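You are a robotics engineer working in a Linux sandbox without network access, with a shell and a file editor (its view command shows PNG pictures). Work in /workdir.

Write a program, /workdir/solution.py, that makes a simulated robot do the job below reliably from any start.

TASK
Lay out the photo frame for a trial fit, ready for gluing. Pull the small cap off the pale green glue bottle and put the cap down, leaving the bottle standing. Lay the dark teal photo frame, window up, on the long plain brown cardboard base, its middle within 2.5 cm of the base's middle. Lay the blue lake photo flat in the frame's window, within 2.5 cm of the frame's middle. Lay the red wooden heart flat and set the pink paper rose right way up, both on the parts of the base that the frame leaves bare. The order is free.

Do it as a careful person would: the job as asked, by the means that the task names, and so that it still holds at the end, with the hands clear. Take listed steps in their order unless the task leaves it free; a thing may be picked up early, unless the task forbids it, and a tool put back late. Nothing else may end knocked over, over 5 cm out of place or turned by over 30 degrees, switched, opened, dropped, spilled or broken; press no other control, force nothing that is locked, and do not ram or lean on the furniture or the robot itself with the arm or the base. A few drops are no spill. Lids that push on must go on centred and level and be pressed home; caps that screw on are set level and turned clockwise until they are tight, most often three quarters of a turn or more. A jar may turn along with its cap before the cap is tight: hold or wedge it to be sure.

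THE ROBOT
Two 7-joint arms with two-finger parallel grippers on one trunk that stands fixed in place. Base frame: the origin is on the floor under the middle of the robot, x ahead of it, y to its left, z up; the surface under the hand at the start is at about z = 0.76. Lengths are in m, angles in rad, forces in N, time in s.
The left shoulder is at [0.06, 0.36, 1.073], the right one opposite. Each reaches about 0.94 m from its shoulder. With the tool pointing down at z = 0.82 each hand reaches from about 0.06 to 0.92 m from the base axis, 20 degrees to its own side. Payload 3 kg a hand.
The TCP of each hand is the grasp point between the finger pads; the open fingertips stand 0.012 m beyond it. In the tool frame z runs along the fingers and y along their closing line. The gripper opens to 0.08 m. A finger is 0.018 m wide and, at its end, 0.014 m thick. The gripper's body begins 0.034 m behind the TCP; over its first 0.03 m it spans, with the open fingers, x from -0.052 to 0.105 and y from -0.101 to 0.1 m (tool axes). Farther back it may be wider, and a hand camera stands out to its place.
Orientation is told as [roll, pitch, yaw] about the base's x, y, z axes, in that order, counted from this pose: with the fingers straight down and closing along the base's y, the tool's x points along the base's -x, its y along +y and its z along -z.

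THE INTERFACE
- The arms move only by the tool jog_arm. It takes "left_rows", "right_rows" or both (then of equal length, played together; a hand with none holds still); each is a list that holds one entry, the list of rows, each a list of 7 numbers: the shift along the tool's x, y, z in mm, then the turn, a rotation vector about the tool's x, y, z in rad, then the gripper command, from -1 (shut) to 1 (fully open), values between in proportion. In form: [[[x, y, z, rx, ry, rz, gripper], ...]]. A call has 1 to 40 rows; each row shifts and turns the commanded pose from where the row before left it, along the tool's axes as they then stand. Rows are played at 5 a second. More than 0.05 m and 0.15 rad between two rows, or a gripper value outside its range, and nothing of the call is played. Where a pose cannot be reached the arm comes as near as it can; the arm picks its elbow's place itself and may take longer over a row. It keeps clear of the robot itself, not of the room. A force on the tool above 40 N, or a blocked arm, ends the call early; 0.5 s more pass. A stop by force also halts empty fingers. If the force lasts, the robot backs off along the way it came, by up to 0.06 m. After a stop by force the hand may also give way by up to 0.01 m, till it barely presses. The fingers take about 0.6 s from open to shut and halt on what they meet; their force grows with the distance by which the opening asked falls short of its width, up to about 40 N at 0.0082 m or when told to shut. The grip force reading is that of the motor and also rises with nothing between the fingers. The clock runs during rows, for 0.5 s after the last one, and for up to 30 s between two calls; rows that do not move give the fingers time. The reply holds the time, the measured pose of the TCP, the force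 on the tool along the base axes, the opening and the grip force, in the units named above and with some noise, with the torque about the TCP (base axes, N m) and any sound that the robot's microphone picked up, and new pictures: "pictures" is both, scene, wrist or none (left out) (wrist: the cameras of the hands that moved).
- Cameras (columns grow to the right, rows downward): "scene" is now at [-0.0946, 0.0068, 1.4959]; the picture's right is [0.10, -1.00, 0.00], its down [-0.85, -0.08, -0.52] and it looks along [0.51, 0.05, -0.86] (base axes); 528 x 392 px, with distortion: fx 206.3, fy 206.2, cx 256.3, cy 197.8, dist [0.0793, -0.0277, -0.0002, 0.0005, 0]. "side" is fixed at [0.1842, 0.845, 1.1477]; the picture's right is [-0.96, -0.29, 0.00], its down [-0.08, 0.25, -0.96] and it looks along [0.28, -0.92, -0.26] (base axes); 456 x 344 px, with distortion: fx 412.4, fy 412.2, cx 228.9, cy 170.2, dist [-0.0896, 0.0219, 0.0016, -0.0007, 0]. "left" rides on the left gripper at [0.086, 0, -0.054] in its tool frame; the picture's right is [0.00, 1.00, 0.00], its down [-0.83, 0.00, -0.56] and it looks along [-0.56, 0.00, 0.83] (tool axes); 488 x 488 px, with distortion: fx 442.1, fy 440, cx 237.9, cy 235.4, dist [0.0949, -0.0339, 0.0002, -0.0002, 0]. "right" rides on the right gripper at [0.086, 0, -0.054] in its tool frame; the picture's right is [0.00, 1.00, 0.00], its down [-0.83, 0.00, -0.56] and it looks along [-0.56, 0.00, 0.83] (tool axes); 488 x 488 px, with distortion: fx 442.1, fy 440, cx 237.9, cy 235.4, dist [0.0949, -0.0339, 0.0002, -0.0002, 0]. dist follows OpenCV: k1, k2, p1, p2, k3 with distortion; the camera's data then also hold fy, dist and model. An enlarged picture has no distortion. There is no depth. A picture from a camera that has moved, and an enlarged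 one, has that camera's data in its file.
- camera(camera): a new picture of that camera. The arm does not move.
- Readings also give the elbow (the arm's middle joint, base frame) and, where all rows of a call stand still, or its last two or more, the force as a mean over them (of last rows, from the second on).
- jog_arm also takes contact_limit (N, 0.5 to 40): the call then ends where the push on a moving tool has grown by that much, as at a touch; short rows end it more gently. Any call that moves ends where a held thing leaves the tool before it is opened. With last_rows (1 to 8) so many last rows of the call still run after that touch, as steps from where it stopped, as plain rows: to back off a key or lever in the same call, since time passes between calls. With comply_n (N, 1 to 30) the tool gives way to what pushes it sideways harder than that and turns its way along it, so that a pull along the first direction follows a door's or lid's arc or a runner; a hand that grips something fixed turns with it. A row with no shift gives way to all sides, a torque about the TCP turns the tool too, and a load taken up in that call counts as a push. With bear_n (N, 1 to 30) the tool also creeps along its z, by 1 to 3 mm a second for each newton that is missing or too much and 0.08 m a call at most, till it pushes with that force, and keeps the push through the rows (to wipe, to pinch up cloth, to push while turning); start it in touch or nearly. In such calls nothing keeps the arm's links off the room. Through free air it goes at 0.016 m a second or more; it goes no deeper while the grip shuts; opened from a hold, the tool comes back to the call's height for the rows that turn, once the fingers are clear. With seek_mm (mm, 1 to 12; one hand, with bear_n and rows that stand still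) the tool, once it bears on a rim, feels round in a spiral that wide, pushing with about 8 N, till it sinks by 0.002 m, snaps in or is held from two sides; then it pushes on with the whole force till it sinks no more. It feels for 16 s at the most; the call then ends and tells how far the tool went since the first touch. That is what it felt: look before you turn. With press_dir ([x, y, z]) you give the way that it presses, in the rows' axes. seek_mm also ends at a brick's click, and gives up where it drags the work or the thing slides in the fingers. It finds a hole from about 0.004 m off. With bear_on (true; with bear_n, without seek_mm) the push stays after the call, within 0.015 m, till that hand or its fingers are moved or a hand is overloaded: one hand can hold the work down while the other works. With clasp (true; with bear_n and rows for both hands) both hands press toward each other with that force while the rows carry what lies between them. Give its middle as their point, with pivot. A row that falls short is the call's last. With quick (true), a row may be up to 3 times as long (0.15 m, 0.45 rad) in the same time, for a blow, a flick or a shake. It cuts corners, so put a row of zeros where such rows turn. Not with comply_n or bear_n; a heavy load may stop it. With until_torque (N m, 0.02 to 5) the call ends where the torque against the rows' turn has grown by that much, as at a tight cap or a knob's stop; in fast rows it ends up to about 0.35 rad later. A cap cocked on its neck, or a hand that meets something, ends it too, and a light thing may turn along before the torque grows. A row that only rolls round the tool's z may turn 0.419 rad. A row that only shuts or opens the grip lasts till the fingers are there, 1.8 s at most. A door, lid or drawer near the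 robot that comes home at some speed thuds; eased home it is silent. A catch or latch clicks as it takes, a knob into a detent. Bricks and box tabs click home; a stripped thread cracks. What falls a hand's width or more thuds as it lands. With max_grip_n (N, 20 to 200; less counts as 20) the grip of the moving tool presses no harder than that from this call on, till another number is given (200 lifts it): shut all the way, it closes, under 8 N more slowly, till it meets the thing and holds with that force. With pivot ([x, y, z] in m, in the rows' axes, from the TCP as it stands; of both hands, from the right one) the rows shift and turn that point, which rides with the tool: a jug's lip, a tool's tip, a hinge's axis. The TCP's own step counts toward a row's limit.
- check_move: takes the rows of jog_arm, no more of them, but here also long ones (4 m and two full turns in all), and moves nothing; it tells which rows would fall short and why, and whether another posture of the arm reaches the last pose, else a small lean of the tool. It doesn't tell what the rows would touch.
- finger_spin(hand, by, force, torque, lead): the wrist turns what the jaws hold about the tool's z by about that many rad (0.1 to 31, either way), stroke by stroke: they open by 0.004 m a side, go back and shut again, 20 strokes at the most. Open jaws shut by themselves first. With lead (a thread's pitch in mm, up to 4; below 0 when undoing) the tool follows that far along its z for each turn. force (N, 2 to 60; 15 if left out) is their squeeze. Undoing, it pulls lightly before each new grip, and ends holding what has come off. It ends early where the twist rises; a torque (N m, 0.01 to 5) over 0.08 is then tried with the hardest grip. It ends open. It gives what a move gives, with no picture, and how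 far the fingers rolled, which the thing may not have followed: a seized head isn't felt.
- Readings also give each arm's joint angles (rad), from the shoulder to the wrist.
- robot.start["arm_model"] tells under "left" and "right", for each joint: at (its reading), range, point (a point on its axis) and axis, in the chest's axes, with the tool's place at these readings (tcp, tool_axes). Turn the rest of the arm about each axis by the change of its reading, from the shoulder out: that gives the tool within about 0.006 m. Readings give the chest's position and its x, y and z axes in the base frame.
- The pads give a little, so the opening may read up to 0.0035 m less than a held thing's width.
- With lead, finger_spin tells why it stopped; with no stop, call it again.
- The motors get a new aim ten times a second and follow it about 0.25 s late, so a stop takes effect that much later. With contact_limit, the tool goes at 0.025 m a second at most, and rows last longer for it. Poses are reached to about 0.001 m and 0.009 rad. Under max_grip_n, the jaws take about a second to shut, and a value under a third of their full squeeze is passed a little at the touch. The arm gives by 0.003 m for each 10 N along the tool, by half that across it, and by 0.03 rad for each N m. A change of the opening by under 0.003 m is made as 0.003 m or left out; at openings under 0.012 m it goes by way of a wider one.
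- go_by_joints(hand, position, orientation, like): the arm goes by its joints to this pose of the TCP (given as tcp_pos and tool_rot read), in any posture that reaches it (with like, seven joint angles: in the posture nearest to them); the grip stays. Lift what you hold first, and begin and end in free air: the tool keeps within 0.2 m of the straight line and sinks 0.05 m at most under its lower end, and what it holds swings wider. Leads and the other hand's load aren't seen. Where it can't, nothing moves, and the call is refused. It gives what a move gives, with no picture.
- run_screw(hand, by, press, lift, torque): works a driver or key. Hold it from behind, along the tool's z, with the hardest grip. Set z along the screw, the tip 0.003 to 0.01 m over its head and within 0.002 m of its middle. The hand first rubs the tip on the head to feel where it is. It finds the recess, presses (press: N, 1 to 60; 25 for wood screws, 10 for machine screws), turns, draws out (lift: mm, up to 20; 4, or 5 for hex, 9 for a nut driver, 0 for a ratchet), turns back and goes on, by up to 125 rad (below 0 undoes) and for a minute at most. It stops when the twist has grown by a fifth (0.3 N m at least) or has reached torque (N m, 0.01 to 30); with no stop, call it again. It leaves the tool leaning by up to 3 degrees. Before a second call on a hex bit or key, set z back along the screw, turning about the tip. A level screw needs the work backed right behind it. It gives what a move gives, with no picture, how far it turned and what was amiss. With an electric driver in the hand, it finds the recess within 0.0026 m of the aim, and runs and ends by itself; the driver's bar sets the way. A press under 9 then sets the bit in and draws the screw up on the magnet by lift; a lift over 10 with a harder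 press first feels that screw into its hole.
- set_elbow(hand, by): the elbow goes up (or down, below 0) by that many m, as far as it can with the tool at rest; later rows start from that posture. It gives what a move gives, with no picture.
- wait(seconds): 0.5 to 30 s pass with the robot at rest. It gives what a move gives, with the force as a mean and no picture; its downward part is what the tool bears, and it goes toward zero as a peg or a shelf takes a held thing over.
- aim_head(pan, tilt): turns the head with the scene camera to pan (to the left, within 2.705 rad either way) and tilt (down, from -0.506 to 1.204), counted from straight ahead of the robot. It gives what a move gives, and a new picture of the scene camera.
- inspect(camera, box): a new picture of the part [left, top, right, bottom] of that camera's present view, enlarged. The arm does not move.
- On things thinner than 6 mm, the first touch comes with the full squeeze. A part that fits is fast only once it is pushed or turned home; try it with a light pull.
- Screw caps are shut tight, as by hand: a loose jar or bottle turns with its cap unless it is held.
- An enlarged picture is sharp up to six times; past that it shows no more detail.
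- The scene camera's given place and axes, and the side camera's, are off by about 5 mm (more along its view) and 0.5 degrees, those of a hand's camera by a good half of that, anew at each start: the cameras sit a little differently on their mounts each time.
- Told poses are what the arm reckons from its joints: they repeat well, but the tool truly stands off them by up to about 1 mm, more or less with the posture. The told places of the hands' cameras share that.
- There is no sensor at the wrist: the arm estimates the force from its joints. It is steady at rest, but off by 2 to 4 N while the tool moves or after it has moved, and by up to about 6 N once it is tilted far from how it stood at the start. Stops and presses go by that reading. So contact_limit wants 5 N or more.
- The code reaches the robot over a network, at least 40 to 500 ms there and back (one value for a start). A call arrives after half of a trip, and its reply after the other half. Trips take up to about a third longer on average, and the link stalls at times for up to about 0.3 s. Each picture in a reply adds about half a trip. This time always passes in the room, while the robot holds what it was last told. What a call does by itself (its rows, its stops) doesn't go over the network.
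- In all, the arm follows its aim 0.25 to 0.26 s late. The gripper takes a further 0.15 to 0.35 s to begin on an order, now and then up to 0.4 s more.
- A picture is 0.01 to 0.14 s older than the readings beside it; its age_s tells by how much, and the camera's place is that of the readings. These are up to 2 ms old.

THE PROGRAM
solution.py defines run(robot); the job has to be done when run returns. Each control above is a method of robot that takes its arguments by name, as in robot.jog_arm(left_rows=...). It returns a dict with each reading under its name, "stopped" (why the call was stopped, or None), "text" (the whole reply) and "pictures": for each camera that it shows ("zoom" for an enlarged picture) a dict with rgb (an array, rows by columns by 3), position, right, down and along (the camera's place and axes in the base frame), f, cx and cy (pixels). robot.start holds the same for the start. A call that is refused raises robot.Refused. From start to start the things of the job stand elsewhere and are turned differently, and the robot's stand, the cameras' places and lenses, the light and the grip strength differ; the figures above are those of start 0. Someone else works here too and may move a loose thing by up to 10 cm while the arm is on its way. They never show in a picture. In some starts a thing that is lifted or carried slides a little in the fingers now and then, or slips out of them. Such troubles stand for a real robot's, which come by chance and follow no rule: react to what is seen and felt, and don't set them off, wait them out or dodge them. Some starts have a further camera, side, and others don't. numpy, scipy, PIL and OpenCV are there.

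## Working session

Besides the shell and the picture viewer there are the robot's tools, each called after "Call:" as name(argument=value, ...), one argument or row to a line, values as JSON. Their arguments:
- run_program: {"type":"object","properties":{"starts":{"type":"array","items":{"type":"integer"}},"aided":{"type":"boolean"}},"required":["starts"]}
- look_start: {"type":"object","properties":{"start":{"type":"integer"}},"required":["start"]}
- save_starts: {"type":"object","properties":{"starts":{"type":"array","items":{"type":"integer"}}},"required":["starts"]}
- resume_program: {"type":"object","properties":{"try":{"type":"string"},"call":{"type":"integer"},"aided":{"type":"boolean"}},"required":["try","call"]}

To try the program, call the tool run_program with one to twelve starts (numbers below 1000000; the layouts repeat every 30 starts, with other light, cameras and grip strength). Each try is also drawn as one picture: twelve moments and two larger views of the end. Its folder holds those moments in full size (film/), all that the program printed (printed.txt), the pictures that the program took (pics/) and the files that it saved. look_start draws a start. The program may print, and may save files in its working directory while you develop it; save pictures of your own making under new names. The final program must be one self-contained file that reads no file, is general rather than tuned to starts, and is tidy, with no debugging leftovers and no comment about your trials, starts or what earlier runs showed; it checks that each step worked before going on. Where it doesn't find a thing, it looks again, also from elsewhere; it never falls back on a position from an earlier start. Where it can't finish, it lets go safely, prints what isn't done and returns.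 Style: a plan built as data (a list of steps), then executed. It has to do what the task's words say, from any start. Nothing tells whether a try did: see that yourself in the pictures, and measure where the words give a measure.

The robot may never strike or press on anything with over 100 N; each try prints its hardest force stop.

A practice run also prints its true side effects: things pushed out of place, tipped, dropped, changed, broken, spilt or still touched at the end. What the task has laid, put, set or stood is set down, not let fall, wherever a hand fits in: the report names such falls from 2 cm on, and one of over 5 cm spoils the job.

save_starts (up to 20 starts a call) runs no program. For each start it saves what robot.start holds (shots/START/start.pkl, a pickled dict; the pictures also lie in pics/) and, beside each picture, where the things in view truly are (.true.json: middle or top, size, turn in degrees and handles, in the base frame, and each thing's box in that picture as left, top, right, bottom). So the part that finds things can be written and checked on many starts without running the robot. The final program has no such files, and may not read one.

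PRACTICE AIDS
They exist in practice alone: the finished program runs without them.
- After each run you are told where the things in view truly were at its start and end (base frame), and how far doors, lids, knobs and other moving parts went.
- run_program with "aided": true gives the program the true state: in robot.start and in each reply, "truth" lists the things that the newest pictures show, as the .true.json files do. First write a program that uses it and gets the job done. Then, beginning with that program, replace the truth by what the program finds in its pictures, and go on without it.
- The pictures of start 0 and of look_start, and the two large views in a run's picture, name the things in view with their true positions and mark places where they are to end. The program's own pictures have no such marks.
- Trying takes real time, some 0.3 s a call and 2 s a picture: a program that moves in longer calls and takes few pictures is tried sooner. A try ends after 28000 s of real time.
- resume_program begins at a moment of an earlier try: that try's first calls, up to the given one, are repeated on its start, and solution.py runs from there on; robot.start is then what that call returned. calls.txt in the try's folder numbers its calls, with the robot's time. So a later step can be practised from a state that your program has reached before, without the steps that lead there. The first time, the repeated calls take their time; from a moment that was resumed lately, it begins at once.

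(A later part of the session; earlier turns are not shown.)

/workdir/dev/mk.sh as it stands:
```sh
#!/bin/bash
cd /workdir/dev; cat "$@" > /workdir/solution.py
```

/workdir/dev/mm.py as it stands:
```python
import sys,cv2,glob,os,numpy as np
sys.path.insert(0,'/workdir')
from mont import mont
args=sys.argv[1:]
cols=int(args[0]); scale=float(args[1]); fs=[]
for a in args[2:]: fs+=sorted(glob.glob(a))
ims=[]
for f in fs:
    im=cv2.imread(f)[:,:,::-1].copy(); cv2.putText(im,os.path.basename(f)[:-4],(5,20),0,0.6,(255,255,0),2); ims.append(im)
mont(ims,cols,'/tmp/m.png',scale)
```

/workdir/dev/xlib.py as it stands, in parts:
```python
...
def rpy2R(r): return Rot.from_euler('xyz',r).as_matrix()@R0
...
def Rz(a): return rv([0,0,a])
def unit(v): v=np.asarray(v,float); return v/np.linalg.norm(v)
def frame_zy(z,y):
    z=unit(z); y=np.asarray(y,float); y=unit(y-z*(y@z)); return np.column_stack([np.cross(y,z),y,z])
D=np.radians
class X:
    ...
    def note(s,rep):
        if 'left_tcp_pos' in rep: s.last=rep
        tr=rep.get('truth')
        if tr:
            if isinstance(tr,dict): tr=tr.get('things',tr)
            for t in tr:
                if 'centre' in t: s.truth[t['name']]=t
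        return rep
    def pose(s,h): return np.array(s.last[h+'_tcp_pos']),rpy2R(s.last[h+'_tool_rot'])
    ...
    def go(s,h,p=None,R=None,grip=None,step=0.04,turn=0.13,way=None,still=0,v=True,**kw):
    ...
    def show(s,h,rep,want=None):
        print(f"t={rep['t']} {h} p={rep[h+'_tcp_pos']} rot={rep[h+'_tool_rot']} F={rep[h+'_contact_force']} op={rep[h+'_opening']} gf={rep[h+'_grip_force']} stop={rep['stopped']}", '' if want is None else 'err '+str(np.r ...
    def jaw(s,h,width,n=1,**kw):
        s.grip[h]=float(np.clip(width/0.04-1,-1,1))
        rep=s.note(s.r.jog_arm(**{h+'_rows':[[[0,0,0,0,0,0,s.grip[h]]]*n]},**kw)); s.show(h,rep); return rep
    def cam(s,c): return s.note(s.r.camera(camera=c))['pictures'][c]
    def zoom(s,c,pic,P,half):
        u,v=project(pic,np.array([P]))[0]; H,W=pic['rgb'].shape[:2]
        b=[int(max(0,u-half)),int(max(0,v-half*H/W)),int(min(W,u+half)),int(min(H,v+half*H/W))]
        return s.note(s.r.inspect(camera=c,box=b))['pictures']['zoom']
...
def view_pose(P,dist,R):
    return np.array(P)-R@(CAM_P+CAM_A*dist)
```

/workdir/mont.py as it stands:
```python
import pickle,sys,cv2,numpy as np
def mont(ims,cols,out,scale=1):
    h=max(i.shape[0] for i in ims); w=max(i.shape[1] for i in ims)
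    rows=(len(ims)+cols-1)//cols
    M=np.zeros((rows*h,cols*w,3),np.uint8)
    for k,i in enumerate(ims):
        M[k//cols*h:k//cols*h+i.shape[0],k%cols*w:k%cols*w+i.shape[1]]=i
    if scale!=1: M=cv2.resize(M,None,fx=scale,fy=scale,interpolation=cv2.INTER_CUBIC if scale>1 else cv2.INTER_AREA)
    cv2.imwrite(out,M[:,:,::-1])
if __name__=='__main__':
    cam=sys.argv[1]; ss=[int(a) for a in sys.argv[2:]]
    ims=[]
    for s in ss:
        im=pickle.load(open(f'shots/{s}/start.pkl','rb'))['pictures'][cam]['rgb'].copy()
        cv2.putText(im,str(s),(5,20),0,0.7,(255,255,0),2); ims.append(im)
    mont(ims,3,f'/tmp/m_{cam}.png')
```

View /tmp/m.png

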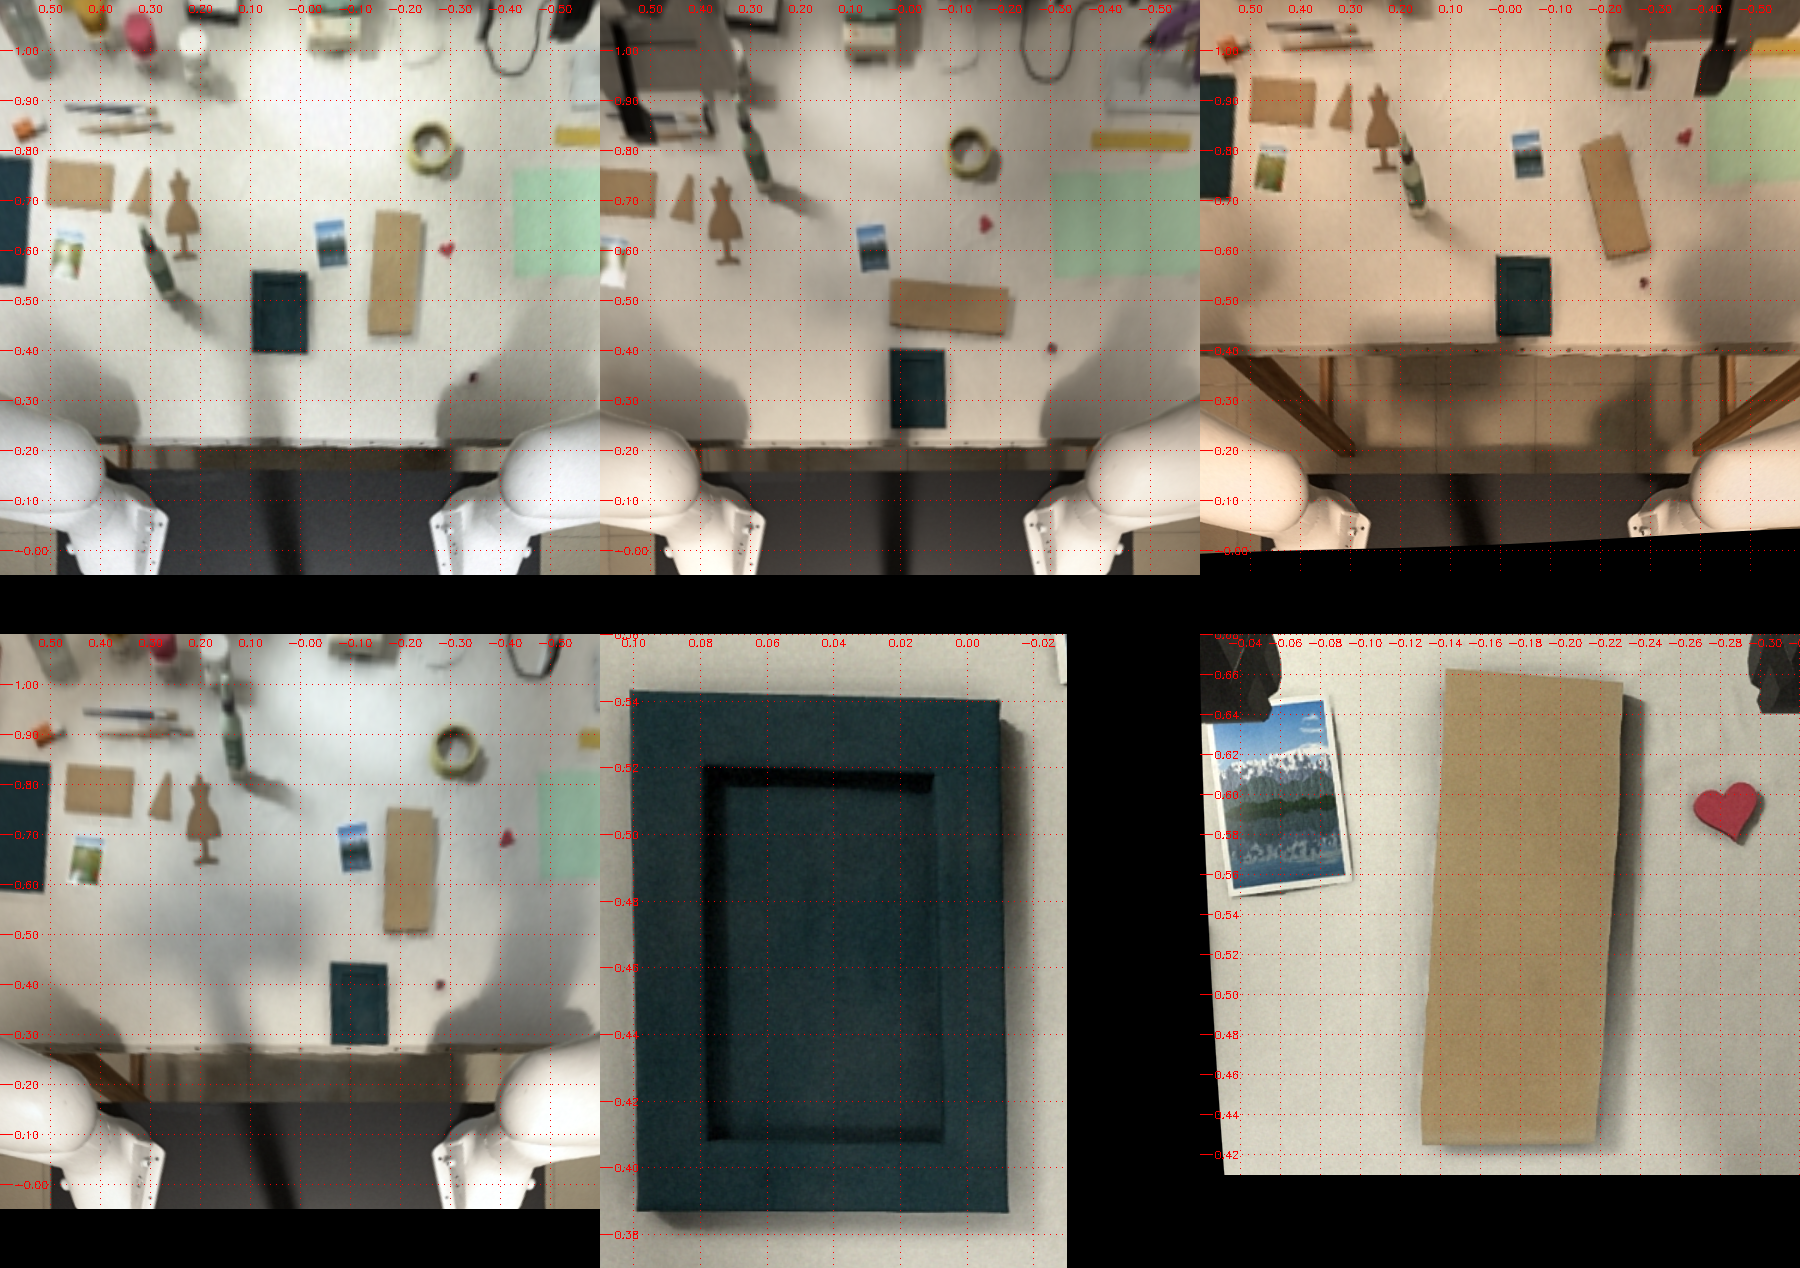

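```bash
cd /workdir/dev; cat > e2.py <<'E'
def run(robot):
    x=X(robot); T=x.truth; h='right'
    ph=np.array(T['lake photo']['centre']); fr=np.array(T['photo frame']['centre']); ba=np.array(T['cardboard base']['centre'])
    V=rpy2R([0,0,0])
    x.go(h,[0.45,-0.07,0.80],V,grip=-1)
    x.go(h,[0.45,-0.07,0.776])
    x.go(h,[0.45,-0.07,0.762],step=0.001,contact_limit=5)
    x.show(h,x.note(robot.wait(seconds=0.5)))
    x.go(h,[0.45,-0.07,0.80])
    x.go(h,[fr[0],fr[1],0.80])
    x.go(h,[fr[0],fr[1],0.782])
    x.go(h,[fr[0],fr[1],0.765],step=0.001,contact_limit=5)
    x.show(h,x.note(robot.wait(seconds=0.5)))
    zf=x.pose(h)[0][2]
    x.go(h,[fr[0],fr[1],0.80])
    g=[0.465,0.041-0.045]
    x.go(h,[*g,0.80],grip=0,pictures='wrist')
    x.go(h,[*g,zf+0.002],step=0.01,pictures='wrist')
    x.jaw(h,0,max_grip_n=20,pictures='wrist')
    x.go(h,[*g,zf+0.04],step=0.01,pictures='wrist')
    sd=x.cam('side'); x.zoom('side',sd,fr+[0,0,0.04],55)
    R=rpy2R([0,0,D(87-90+90)])
    tgt=np.array([0.542,-0.184,0])+Rz(D(87))@np.array([0,-0.045,0])
    x.go(h,tgt+[0,0,zf+0.04],R,step=0.02,pictures='wrist')
    x.go(h,tgt+[0,0,zf+0.0125],R,step=0.005)
    x.jaw(h,0.04,pictures='wrist')
    x.go(h,tgt+[0,0,0.85],R,pictures='both')
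    R=rpy2R([0,0,D(7)])
    x.go(h,[ph[0]+0.01,ph[1],0.82],R,grip=-0.4)
    x.go(h,[ph[0]+0.01,ph[1],0.777],R,step=0.015)
    x.go(h,[ph[0]+0.01,ph[1],0.765],step=0.001,contact_limit=5,pictures='wrist')
    p=x.pose(h)[0]
    x.go(h,[p[0]-0.05,p[1]+0.06,p[2]],V,step=0.008,bear_n=5,pictures='wrist'); print(T['lake photo'])
    p=x.pose(h)[0]
    x.go(h,[0.30,0.0,p[2]],V,step=0.01,bear_n=5,pictures='wrist'); print(T['lake photo'])
    p=x.pose(h)[0]
    x.go(h,[0.22+0.0485-0.03+0.01,0.0,p[2]],V,step=0.005,bear_n=5,pictures='wrist'); print(T['lake photo'])
    x.go(h,x.pose(h)[0]+[0,0,0.02],step=0.005)
    R=rpy2R([0,D(20),0])
    x.go(h,view_pose([0.24,0,0.76],0.2,R),R,grip=1,pictures='both'); print(T['lake photo'])
    sd=x.cam('side'); x.zoom('side',sd,[0.22,0,0.76],40)
E
./mk.sh xlib.py e2.py
```

```text
(no output)
```

Call:
run_program(
  starts=[0],
  aided=true,
)

```text
start 0: the program ran to its end; ended at 55 s after 30 calls; force stops 0; side effects: none; picture: runs/004_start0/film.png
truly, at the start (base frame, m): glue bottle middle [0.503, 0.26, 0.824], turned 53.0 degrees; photo frame middle [0.464, 0.041, 0.765], turned -90.0 degrees; cardboard base top [0.54, -0.184, 0.77], turned 87.0 degrees; lake photo middle [0.6, -0.06, 0.761], its own corners [[0.548, -0.034, 0.76], [0.556, -0.098, 0.76], [0.652, -0.086, 0.76], [0.644, -0.023, 0.76]], 100% lying open; wooden heart middle [0.588, -0.29, 0.762], turned -76.0 degrees; cardboard base middle [0.542, -0.185, 0.765], turned 91.0 degrees; rolled paper rose middle [0.339, -0.341, 0.766], turned -109.0 degrees; glue bottle cap middle [0.503, 0.26, 0.88], turned 53.0 degrees; cardboard dress cut-out middle [0.655, 0.235, 0.762], turned -85.0 degrees; cardboard strut middle [0.7, 0.31, 0.762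], turned -102.0 degrees; marked backing board middle [0.71, 0.435, 0.762], turned -4.0 degrees; poppies photo middle [0.575, 0.46, 0.762], its own corners [[0.532, 0.499, 0.76], [0.522, 0.436, 0.76], [0.618, 0.421, 0.76], [0.628, 0.484, 0.76]], 100% lying open; glue brush middle [0.816, 0.343, 0.765], turned -86.0 degrees; paint brush middle [0.854, 0.373, 0.765], turned -93.0 degrees; glue pot lid middle [0.915, 0.2, 0.807], turned -90.0 degrees; masking tape roll middle [0.78, -0.25, 0.769], turned -90.0 degrees
truly, at the end (base frame, m): glue bottle middle [0.503, 0.26, 0.824], turned 53.0 degrees; photo frame middle [0.541, -0.186, 0.775], turned -4.0 degrees; cardboard base top [0.54, -0.184, 0.77], turned 87.0 degrees; lake photo middle [0.238, -0.001, 0.761], its own corners [[0.19, 0.031, 0.759], [0.189, -0.033, 0.759], [0.286, -0.034, 0.76], [0.287, 0.03, 0.76]], 100% lying open; wooden heart middle [0.588, -0.29, 0.762], turned -76.0 degrees; cardboard base middle [0.542, -0.185, 0.765], turned 91.0 degrees; rolled paper rose middle [0.339, -0.341, 0.766], turned -109.0 degrees; glue bottle cap middle [0.503, 0.26, 0.88], turned 53.0 degrees; cardboard dress cut-out middle [0.655, 0.235, 0.762], turned -85.0 degrees; cardboard strut middle [0.7, 0.31, 0.762], turned -102.0 degrees; marked backing board middle [0.71, 0.435, 0.762], turned -4.0 degrees; poppies photo middle [0.575, 0.46, 0.762], its own corners [[0.532, 0.499, 0.76], [0.522, 0.436, 0.76], [0.618, 0.421, 0.76], [0.628, 0.484, 0.76]], 100% lying open; glue brush middle [0.816, 0.343, 0.765], turned -86.0 degrees; paint brush middle [0.854, 0.373, 0.765], turned -93.0 degrees; glue pot lid middle [0.915, 0.2, 0.807], turned -90.0 degrees; rose paint pot lid middle [0.945, 0.3, 0.807], turned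 -90.0 degrees
2, 0.0, 1.522] F=[3.1, 1.9, -0.1] op=0.0397 gf=0.0 stop=None err [-0.7 -0.7 -0.3]
t=34.3 right p=[0.6107, -0.0607, 0.8193] rot=[-0.002, 0.002, 0.122] F=[-1.1, -0.4, -1.7] op=0.0246 gf=0.0 stop=None err [ 0.7 -0.7 -0.7]
t=35.7 right p=[0.6097, -0.059, 0.7783] rot=[0.0, 0.002, 0.127] F=[0.8, -1.3, 0.5] op=0.0246 gf=0.0 stop=None err [-0.3  1.   1.3]
t=38.2 right p=[0.6099, -0.0589, 0.7733] rot=[0.0, -0.002, 0.126] F=[0.8, -0.3, 1.0] op=0.0239 gf=0.0 stop=stopped in row 8 (right hand): the force on the tool changed by as much as was asked; the commanded pose now lies on the row's line, as far along as the tool got err [-0.1  1.1  8.3]
t=41.2 right p=[0.5606, 0.0014, 0.7733] rot=[0.002, 0.002, -0.003] F=[2.2, -2.3, 5.6] op=0.0239 gf=0.1 stop=None err [0.7 0.3 0. ]
{'name': 'lake photo', 'centre': [0.551, 0.001, 0.761], 'corners': [[0.599, -0.032, 0.76], [0.6, 0.032, 0.76], [0.503, 0.034, 0.76], [0.502, -0.03, 0.76]], 'top_z': 0.761, 'own_corners': [[0.503, 0.034, 0.76], [0.502, -0.03, 0.76], [0.599, -0.032, 0.76], [0.6, 0.032, 0.76]], 'lies_open': 1.0}
t=47.5 right p=[0.2981, -0.0015, 0.7734] rot=[0.003, 0.0, -0.002] F=[2.5, -0.1, 4.8] op=0.0239 gf=0.1 stop=None err [-1.9 -1.5  0.1]
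{'name': 'lake photo', 'centre': [0.289, -0.002, 0.761], 'corners': [[0.337, -0.035, 0.76], [0.338, 0.029, 0.76], [0.241, 0.031, 0.76], [0.24, -0.033, 0.76]], 'top_z': 0.761, 'own_corners': [[0.241, 0.031, 0.76], [0.24, -0.033, 0.76], [0.337, -0.035, 0.76], [0.338, 0.029, 0.76]], 'lies_open': 1.0}
t=50.5 right p=[0.2482, -0.0009, 0.7734] rot=[0.002, -0.002, 0.007] F=[3.3, -0.5, 5.1] op=0.0239 gf=0.1 stop=None err [-0.3 -0.9  0. ]
{'name': 'lake photo', 'centre': [0.239, -0.001, 0.76], 'corners': [[0.287, -0.034, 0.76], [0.288, 0.03, 0.76], [0.191, 0.031, 0.759], [0.19, -0.033, 0.759]], 'top_z': 0.761, 'own_corners': [[0.191, 0.031, 0.759], [0.19, -0.033, 0.759], [0.287, -0.034, 0.76], [0.288, 0.03, 0.76]], 'lies_open': 1.0}
t=52.6 right p=[0.2477, -0.0011, 0.791] rot=[0.003, 0.0, 0.005] F=[-0.1, 0.1, -2.8] op=0.0239 gf=0.0 stop=None err [-0.5 -0.2 -2.4]
t=54.0 right p=[0.2531, -0.0001, 0.8737] rot=[-0.002, 0.347, 0.004] F=[1.2, 0.6, -2.0] op=0.0798 gf=0.0 stop=None err [-0.1 -0.1 -0. ]
{'name': 'lake photo', 'centre': [0.238, -0.001, 0.761], 'corners': [[0.286, -0.034, 0.76], [0.287, 0.03, 0.76], [0.19, 0.031, 0.759], [0.189, -0.033, 0.759]], 'top_z': 0.762, 'own_corners': [[0.19, 0.031, 0.759], [0.189, -0.033, 0.759], [0.286, -0.034, 0.76], [0.287, 0.03, 0.76]], 'lies_open': 1.0}
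```

```bash
cd /workdir; head -22 runs/004_start0/printed.txt | cut -c1-170; python3 dev/mm.py 5 0.7 'runs/004_start0/pics/00[1-9]*.png' 'runs/004_start0/pics/0[1-9]*.png'
```

```text
t=2.5 right p=[0.4493, -0.0697, 0.8] rot=[-0.002, 0.002, 0.0] F=[0.5, -1.0, 0.9] op=0.0 gf=30.7 stop=None err [-0.7  0.3  0. ]
t=3.5 right p=[0.4503, -0.0695, 0.7759] rot=[0.0, 0.002, 0.002] F=[1.2, -1.4, 0.1] op=0.0 gf=31.0 stop=None err [ 0.3  0.5 -0.1]
t=5.6 right p=[0.4504, -0.0699, 0.7723] rot=[0.0, 0.0, 0.0] F=[0.7, -0.4, 0.6] op=0.0 gf=31.0 stop=stopped in row 7 (right hand): the force on the tool changed by as much
t=6.9 right p=[0.4504, -0.0699, 0.7723] rot=[0.0, 0.0, 0.0] F=[0.7, -0.5, 0.8] op=0.0 gf=30.5 stop=None 
t=7.8 right p=[0.4501, -0.0704, 0.7994] rot=[0.0, 0.0, 0.002] F=[2.6, 0.4, -1.5] op=0.0 gf=31.2 stop=None err [ 0.1 -0.4 -0.6]
t=9.2 right p=[0.464, 0.0408, 0.8002] rot=[-0.003, 0.004, 0.0] F=[1.1, -0.5, 1.2] op=0.0 gf=30.6 stop=None err [ 0.  -0.2  0.2]
t=10.2 right p=[0.4639, 0.0412, 0.7825] rot=[0.0, 0.002, 0.0] F=[1.3, 0.3, 2.0] op=0.0 gf=30.9 stop=None err [-0.1  0.2  0.5]
t=12.9 right p=[0.4642, 0.0416, 0.7762] rot=[0.0, 0.002, 0.0] F=[1.0, 0.0, 2.1] op=0.0 gf=30.7 stop=stopped in row 9 (right hand): the force on the tool changed by as muc
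t=14.2 right p=[0.4643, 0.0416, 0.7762] rot=[0.0, 0.0, 0.0] F=[1.0, -0.2, 2.2] op=0.0 gf=30.7 stop=None 
t=15.2 right p=[0.4634, 0.0409, 0.7995] rot=[0.0, 0.0, 0.002] F=[0.5, 0.0, -1.8] op=0.0 gf=31.7 stop=None err [-0.6 -0.1 -0.5]
t=16.4 right p=[0.4648, -0.0043, 0.8] rot=[0.002, 0.002, 0.002] F=[0.9, 1.3, -1.2] op=0.0399 gf=0.0 stop=None err [-0.2 -0.3  0. ]
t=18.0 right p=[0.4651, -0.0039, 0.7787] rot=[0.0, 0.002, 0.002] F=[1.9, 0.9, 0.5] op=0.0399 gf=0.0 stop=None err [0.1 0.1 0.5]
t=20.4 right p=[0.4653, -0.004, 0.779] rot=[0.0, 0.0, 0.0] F=[1.9, 1.0, 0.6] op=0.0187 gf=18.8 stop=None 
t=22.1 right p=[0.4647, -0.004, 0.8161] rot=[0.0, 0.0, 0.0] F=[1.1, 0.4, -1.9] op=0.0187 gf=18.8 stop=None err [-0.3 -0.  -0.1]
t=26.2 right p=[0.5877, -0.1865, 0.8155] rot=[0.0, 0.0, 1.513] F=[-0.3, 1.0, 0.1] op=0.0187 gf=18.9 stop=None err [ 0.8 -0.1 -0.7]
t=28.4 right p=[0.587, -0.1855, 0.7892] rot=[0.0, 0.0, 1.522] F=[-0.1, 1.2, 2.0] op=0.0187 gf=18.3 stop=None err [0.1 0.9 0.5]
t=29.7 right p=[0.5871, -0.1856, 0.7892] rot=[0.0, 0.0, 1.52] F=[0.1, 0.9, 1.5] op=0.0397 gf=0.0 stop=None 
t=31.1 right p=[0.5862, -0.1871, 0.8497] rot=[-0.002, 0.0, 1.522] F=[3.1, 1.9, -0.1] op=0.0397 gf=0.0 stop=None err [-0.7 -0.7 -0.3]
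t=34.3 right p=[0.6107, -0.0607, 0.8193] rot=[-0.002, 0.002, 0.122] F=[-1.1, -0.4, -1.7] op=0.0246 gf=0.0 stop=None err [ 0.7 -0.7 -0.7]
t=35.7 right p=[0.6097, -0.059, 0.7783] rot=[0.0, 0.002, 0.127] F=[0.8, -1.3, 0.5] op=0.0246 gf=0.0 stop=None err [-0.3  1.   1.3]
t=38.2 right p=[0.6099, -0.0589, 0.7733] rot=[0.0, -0.002, 0.126] F=[0.8, -0.3, 1.0] op=0.0239 gf=0.0 stop=stopped in row 8 (right hand): the force on the tool changed by
t=41.2 right p=[0.5606, 0.0014, 0.7733] rot=[0.002, 0.002, -0.003] F=[2.2, -2.3, 5.6] op=0.0239 gf=0.1 stop=None err [0.7 0.3 0. ]
```

View /tmp/m.png

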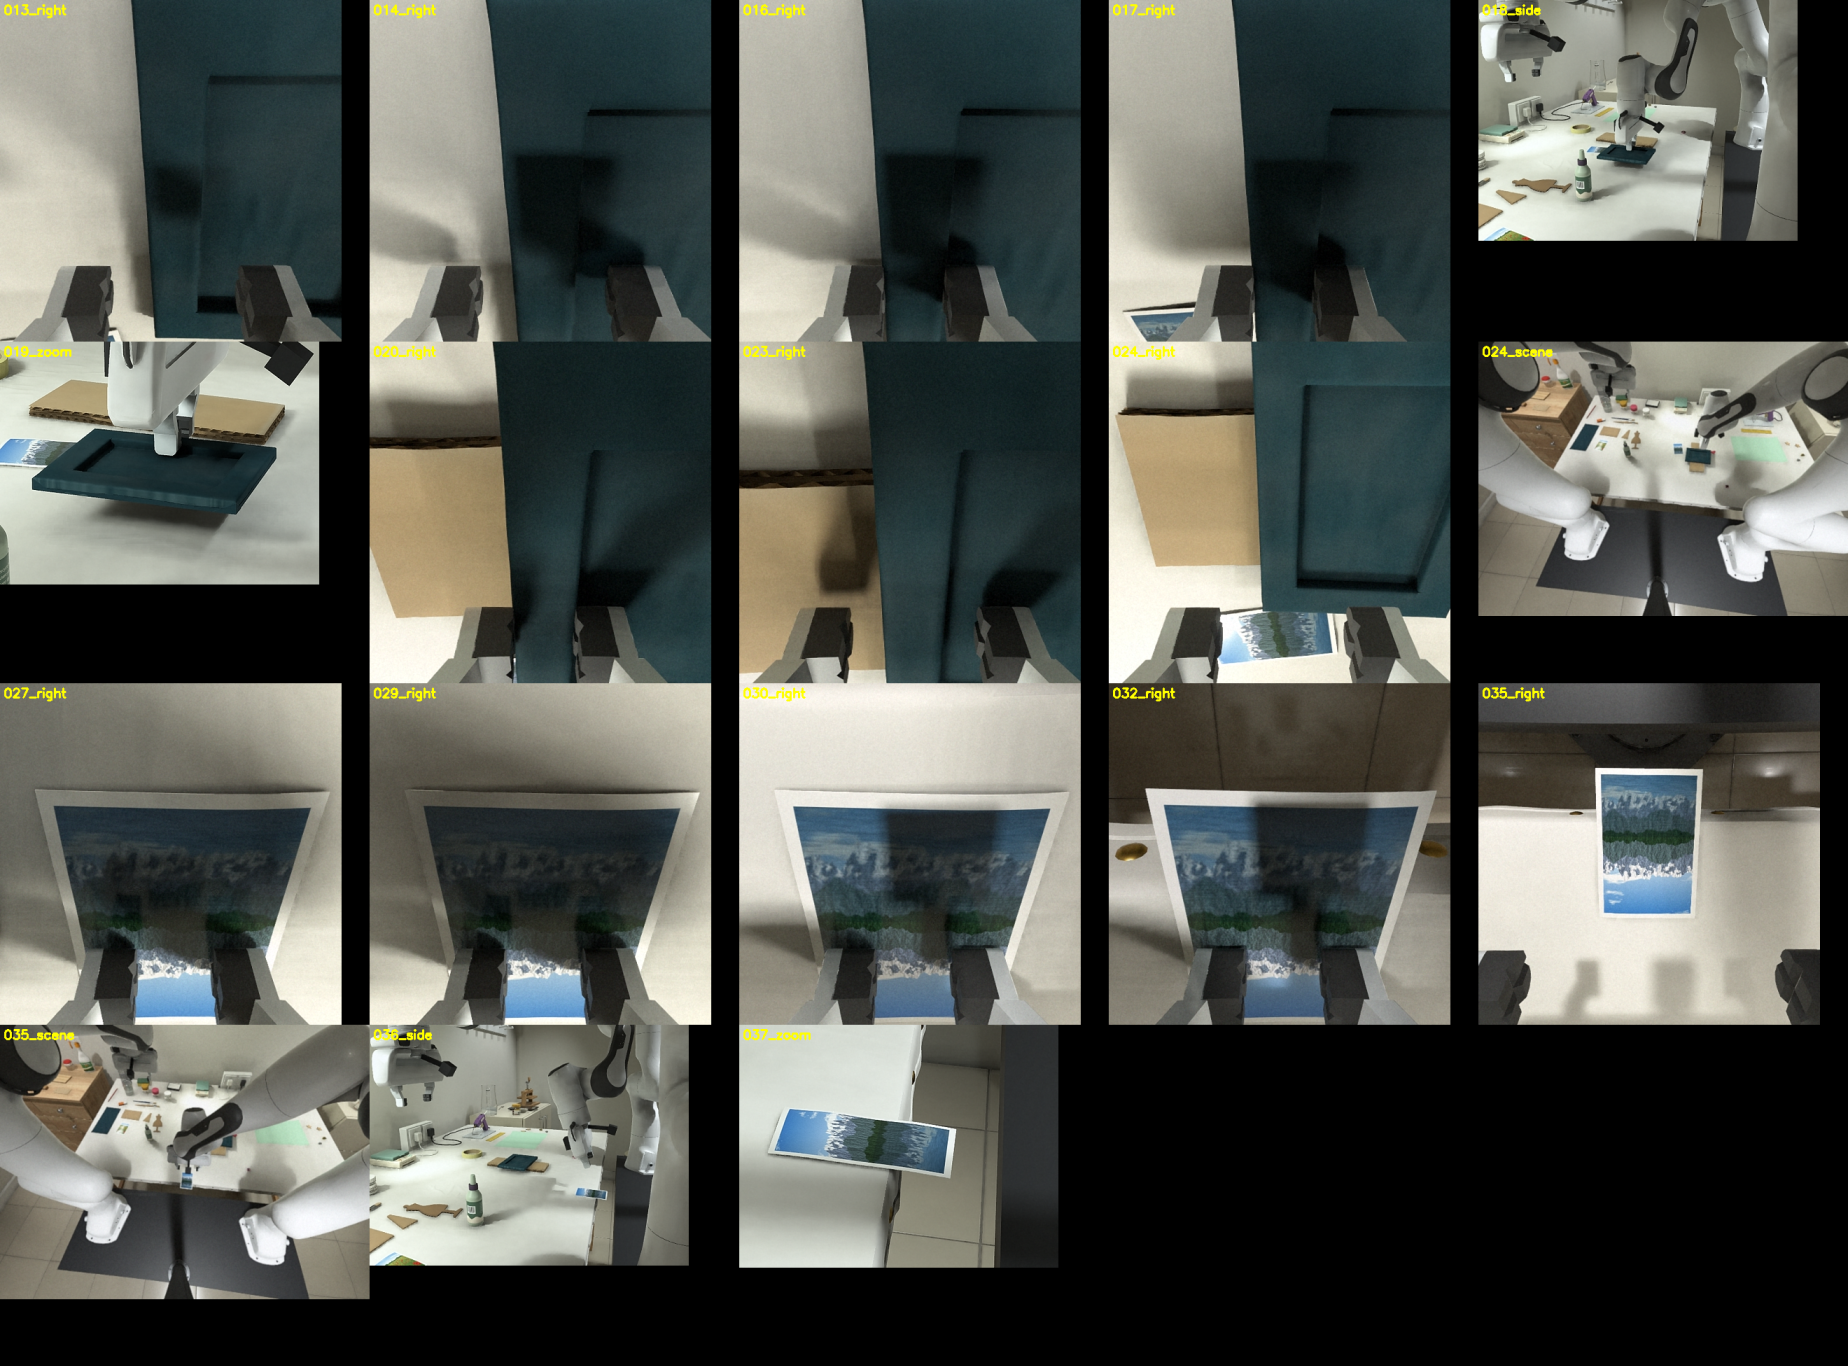

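```bash
cd /workdir/dev; tail -4 ../runs/004_start0/calls.txt; cat > e3.py <<'E'
def tilt(th,psi=0,s=1):
    d=np.array([np.cos(psi),np.sin(psi),0]); z=np.cos(th)*d-np.sin(th)*np.array([0,0,1.]); n=np.sin(th)*d+np.cos(th)*np.array([0,0,1.])
    return frame_zy(z,-s*n),z,n,d
def run(robot):
    x=X(robot); T=x.truth; h='right'
    def snap(P,half=45):
        sd=x.cam('side'); x.zoom('side',sd,P,half); print(T['lake photo']['own_corners'])
    th=D(58); R,z,n,d=tilt(th)
    tcp=lambda tip,w: np.array(tip)+n*w/2-0.012*z
    tip=np.array([0.190+0.018*np.cos(th)-0.004,-0.001,0.745])
    x.go(h,tcp(tip,0.08)-0.07*z,R)
    print(robot.check_move(right_rows=[x.rows(h,[(tcp(tip,0.08),R)],step=0.01)])['text'])
    x.go(h,tcp(tip,0.08),R,step=0.01,pictures='wrist'); snap(tip)
    tip2=tip+[0.004,0,0]
    tip3=tip2+[0,0,0.028]
    x.go(h,way=[(tcp(tip2,0.08),R),(tcp(tip3,0.08),R)],step=0.003,pictures='wrist'); snap(tip)
    rows=[]
    for w in np.arange(0.076,0.015,-0.004):
        rows.append([*(1000*R.T@(-n*0.002)),0,0,0,w/0.04-1])
    rep=x.note(robot.jog_arm(right_rows=[rows],pictures='wrist')); x.show(h,rep); snap(tip)
    x.grip[h]=-1
    x.go(h,tcp(tip3,0.0),R,step=0.004,still=3,pictures='wrist'); snap(tip)
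    x.go(h,tcp(tip3,0.0)+[0.03,0,0.08],R,step=0.01,pictures='wrist'); snap(tip+[0.03,0,0.05])
E
./mk.sh xlib.py e3.py
```

```text
27 52.6 s jog_arm
28 54.0 s jog_arm
29 54.5 s camera
30 55.0 s inspect
```

Call:
resume_program(
  try="004_start0",
  call=28,
  aided=true,
)

```text
start 0: the program ran to its end; ended at 77 s after 17 calls; force stops 0; side effects: none; picture: runs/005_start0/film.png
truly, at the start (base frame, m): glue bottle middle [0.503, 0.26, 0.824], turned 53.0 degrees; photo frame middle [0.464, 0.041, 0.765], turned -90.0 degrees; cardboard base top [0.54, -0.184, 0.77], turned 87.0 degrees; lake photo middle [0.6, -0.06, 0.761], its own corners [[0.548, -0.034, 0.76], [0.556, -0.098, 0.76], [0.652, -0.086, 0.76], [0.644, -0.023, 0.76]], 100% lying open; wooden heart middle [0.588, -0.29, 0.762], turned -76.0 degrees; cardboard base middle [0.542, -0.185, 0.765], turned 91.0 degrees; rolled paper rose middle [0.339, -0.341, 0.766], turned -109.0 degrees; glue bottle cap middle [0.503, 0.26, 0.88], turned 53.0 degrees; cardboard dress cut-out middle [0.655, 0.235, 0.762], turned -85.0 degrees; cardboard strut middle [0.7, 0.31, 0.762], turned -102.0 degrees; marked backing board middle [0.71, 0.435, 0.762], turned -4.0 degrees; poppies photo middle [0.575, 0.46, 0.762], its own corners [[0.532, 0.499, 0.76], [0.522, 0.436, 0.76], [0.618, 0.421, 0.76], [0.628, 0.484, 0.76]], 100% lying open; glue brush middle [0.816, 0.343, 0.765], turned -86.0 degrees; paint brush middle [0.854, 0.373, 0.765], turned -93.0 degrees; glue pot lid middle [0.915, 0.2, 0.807], turned -90.0 degrees; masking tape roll middle [0.78, -0.25, 0.769], turned -90.0 degrees
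truly, at the end (base frame, m): glue bottle middle [0.503, 0.26, 0.824], turned 53.0 degrees; photo frame middle [0.541, -0.186, 0.775], turned -4.0 degrees; cardboard base top [0.54, -0.184, 0.77], turned 87.0 degrees; lake photo middle [0.25, -0.001, 0.761], its own corners [[0.201, 0.03, 0.759], [0.202, -0.034, 0.759], [0.299, -0.032, 0.76], [0.298, 0.032, 0.76]], 100% lying open; wooden heart middle [0.588, -0.29, 0.762], turned -76.0 degrees; cardboard base middle [0.542, -0.185, 0.765], turned 91.0 degrees; rolled paper rose middle [0.339, -0.341, 0.766], turned -109.0 degrees; glue bottle cap middle [0.503, 0.26, 0.88], turned 53.0 degrees; cardboard dress cut-out middle [0.655, 0.235, 0.762], turned -85.0 degrees; cardboard strut middle [0.7, 0.31, 0.762], turned -102.0 degrees; marked backing board middle [0.71, 0.435, 0.762], turned -4.0 degrees; poppies photo middle [0.575, 0.46, 0.762], its own corners [[0.532, 0.499, 0.76], [0.522, 0.436, 0.76], [0.618, 0.421, 0.76], [0.628, 0.484, 0.76]], 100% lying open; glue brush middle [0.816, 0.343, 0.765], turned -86.0 degrees; paint brush middle [0.854, 0.373, 0.765], turned -93.0 degrees; glue pot lid middle [0.915, 0.2, 0.807], turned -90.0 degrees; rose paint pot lid middle [0.945, 0.3, 0.807], turned -90.0 degrees
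truly, parts that move: printer print key slides from 0 (shut) to 2 (open) mm: -0 at the start, -0 to -0 on the way, -0 at the end; printer power key slides from 0 (shut) to 2 (open) mm: -0 at the start, -0 to -0 on the way, -0 at the end
t=57.9 right p=[0.1858, -0.0001, 0.8361] rot=[-0.553, -0.002, 1.569] F=[4.3, 2.2, -1.2] op=0.0798 gf=0.1 stop=None err [-0.2  0.9  0.4]
every row is in reach
t=60.6 right p=[0.2236, -0.0025, 0.7765] rot=[-0.56, 0.007, 1.566] F=[1.1, 2.7, -1.2] op=0.0798 gf=0.1 stop=None err [ 0.5 -1.5  0.1]
[[0.19, 0.031, 0.759], [0.189, -0.033, 0.759], [0.286, -0.034, 0.76], [0.287, 0.03, 0.76]]
t=64.8 right p=[0.2266, -0.0003, 0.8046] rot=[-0.56, -0.002, 1.574] F=[2.6, 2.0, -2.2] op=0.0798 gf=0.0 stop=None err [-0.5  0.7  0.2]
[[0.201, 0.03, 0.759], [0.202, -0.034, 0.759], [0.299, -0.032, 0.76], [0.298, 0.032, 0.76]]
t=69.8 right p=[0.1996, 0.0002, 0.7875] rot=[-0.557, -0.004, 1.573] F=[2.6, 2.2, -1.0] op=0.0158 gf=0.1 stop=None 
[[0.201, 0.03, 0.759], [0.202, -0.034, 0.759], [0.299, -0.032, 0.76], [0.298, 0.032, 0.76]]
t=72.5 right p=[0.193, -0.0015, 0.7834] rot=[-0.557, 0.004, 1.571] F=[3.5, 1.4, 0.8] op=0.0 gf=11.8 stop=None err [-0.2 -0.5  0.2]
[[0.201, 0.03, 0.759], [0.202, -0.034, 0.759], [0.299, -0.032, 0.76], [0.298, 0.032, 0.76]]
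t=76.1 right p=[0.2227, -0.0016, 0.863] rot=[-0.557, 0.004, 1.572] F=[2.0, 2.1, -1.6] op=0.0 gf=11.9 stop=None err [-0.5 -0.6 -0.2]
[[0.201, 0.03, 0.759], [0.202, -0.034, 0.759], [0.299, -0.032, 0.76], [0.298, 0.032, 0.76]]
```

```bash
cd /workdir; ls runs/005_start0/pics/*.png | tr '\n' ' '; python3 dev/mm.py 4 0.8 $(ls runs/005_start0/pics/*.png | grep -v side | grep -v 000_ | head -4)
```

```text
runs/005_start0/pics/037_right.png runs/005_start0/pics/037_scene.png runs/005_start0/pics/040_right.png runs/005_start0/pics/042_side.png runs/005_start0/pics/043_zoom.png runs/005_start0/pics/044_right.png runs/005_start0/pics/045_side.png runs/005_start0/pics/046_zoom.png runs/005_start0/pics/048_right.png runs/005_start0/pics/049_side.png runs/005_start0/pics/050_zoom.png runs/005_start0/pics/051_right.png runs/005_start0/pics/053_side.png runs/005_start0/pics/054_zoom.png runs/005_start0/pics/055_right.png runs/005_start0/pics/056_side.png runs/005_start0/pics/057_zoom.png 
```

View /tmp/m.png

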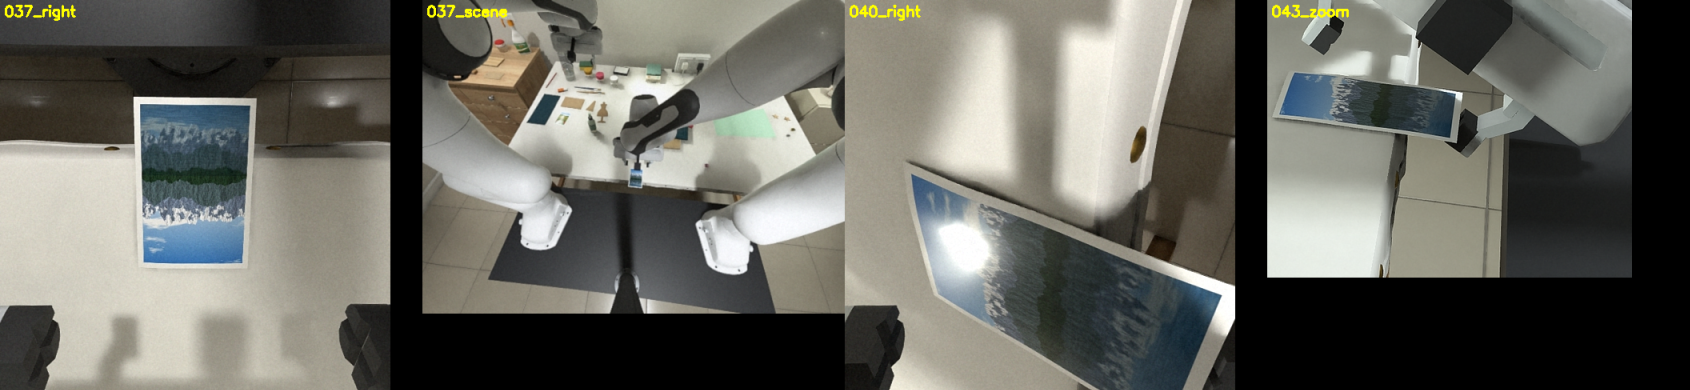

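```bash
cd /workdir/dev; cat > p.py <<'E'
def tilt(th,psi=0,s=1):
    d=np.array([np.cos(psi),np.sin(psi),0]); z=np.cos(th)*d-np.sin(th)*np.array([0,0,1.]); n=np.sin(th)*d+np.cos(th)*np.array([0,0,1.])
    return frame_zy(z,-s*n),z,n,d
def corners(x): return np.array(x.truth['lake photo']['own_corners'])
def pc(x,tag=''): print(tag,'near',corners(x)[:2].tolist(),'far',corners(x)[2:].tolist(),x.truth['lake photo']['lies_open'])
def redrag(x,h,endx):
    c=corners(x); m=c.mean(0); e=c[2]-c[1]; a=np.arctan2(e[1],e[0]); R=rpy2R([0,0,a]); V=rpy2R([0,0,0])
    q=m+0.012*unit(e)
    x.go(h,x.pose(h)[0]+[0,0,0.03],v=False)
    x.go(h,[q[0],q[1],0.81],R,grip=-0.4,v=False); x.go(h,[q[0],q[1],0.777],R,step=0.015,v=False)
    x.go(h,[q[0],q[1],0.765],step=0.001,contact_limit=5,v=False)
    x.go(h,[endx+0.0485+0.012,0,x.pose(h)[0][2]],V,step=0.005,bear_n=5,v=False)
    x.go(h,x.pose(h)[0]+[0,0,0.05],step=0.01,pictures='wrist',v=False); pc(x,'redrag')
E
cat > e4.py <<'E'
def run(robot):
    x=X(robot); T=x.truth; h='right'
    def snap(P,half=45):
        sd=x.cam('side'); x.zoom('side',sd,P,half); pc(x)
    for deg in (50,45):
        th=D(deg); R,z,n,d=tilt(th)
        tcp=lambda tip,w: np.array(tip)+n*w/2-0.012*z
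        e=corners(x)[:2].mean(0)
        tip=np.array([e[0]+0.016*np.cos(th)-0.004,e[1],0.759-0.016*np.sin(th)])
        x.go(h,tcp(tip,0.08)-0.07*z,R,grip=1)
        print(deg,robot.check_move(right_rows=[x.rows(h,[(tcp(tip,0.08),R)],step=0.01)])['text'])
        x.go(h,tcp(tip,0.08),R,step=0.01)
        x.go(h,tcp(tip+[0.004,0,0],0.08),R,step=0.002,pictures='wrist'); pc(x)
        for dz in (0.005,0.012,0.025):
            x.go(h,tcp(tip+[0.004,0,dz],0.08),R,step=0.003,pictures='wrist'); pc(x,dz)
        snap(tip)
        x.go(h,tcp(tip+[0.0,0,0.002],0.08),R,step=0.005); x.go(h,tcp(tip+[-0.008,0,0.002],0.08)-0.06*z,R,step=0.01,pictures='wrist');pc(x)
        redrag(x,h,0.19)
E
./mk.sh xlib.py p.py e4.py
```

```text
(no output)
```

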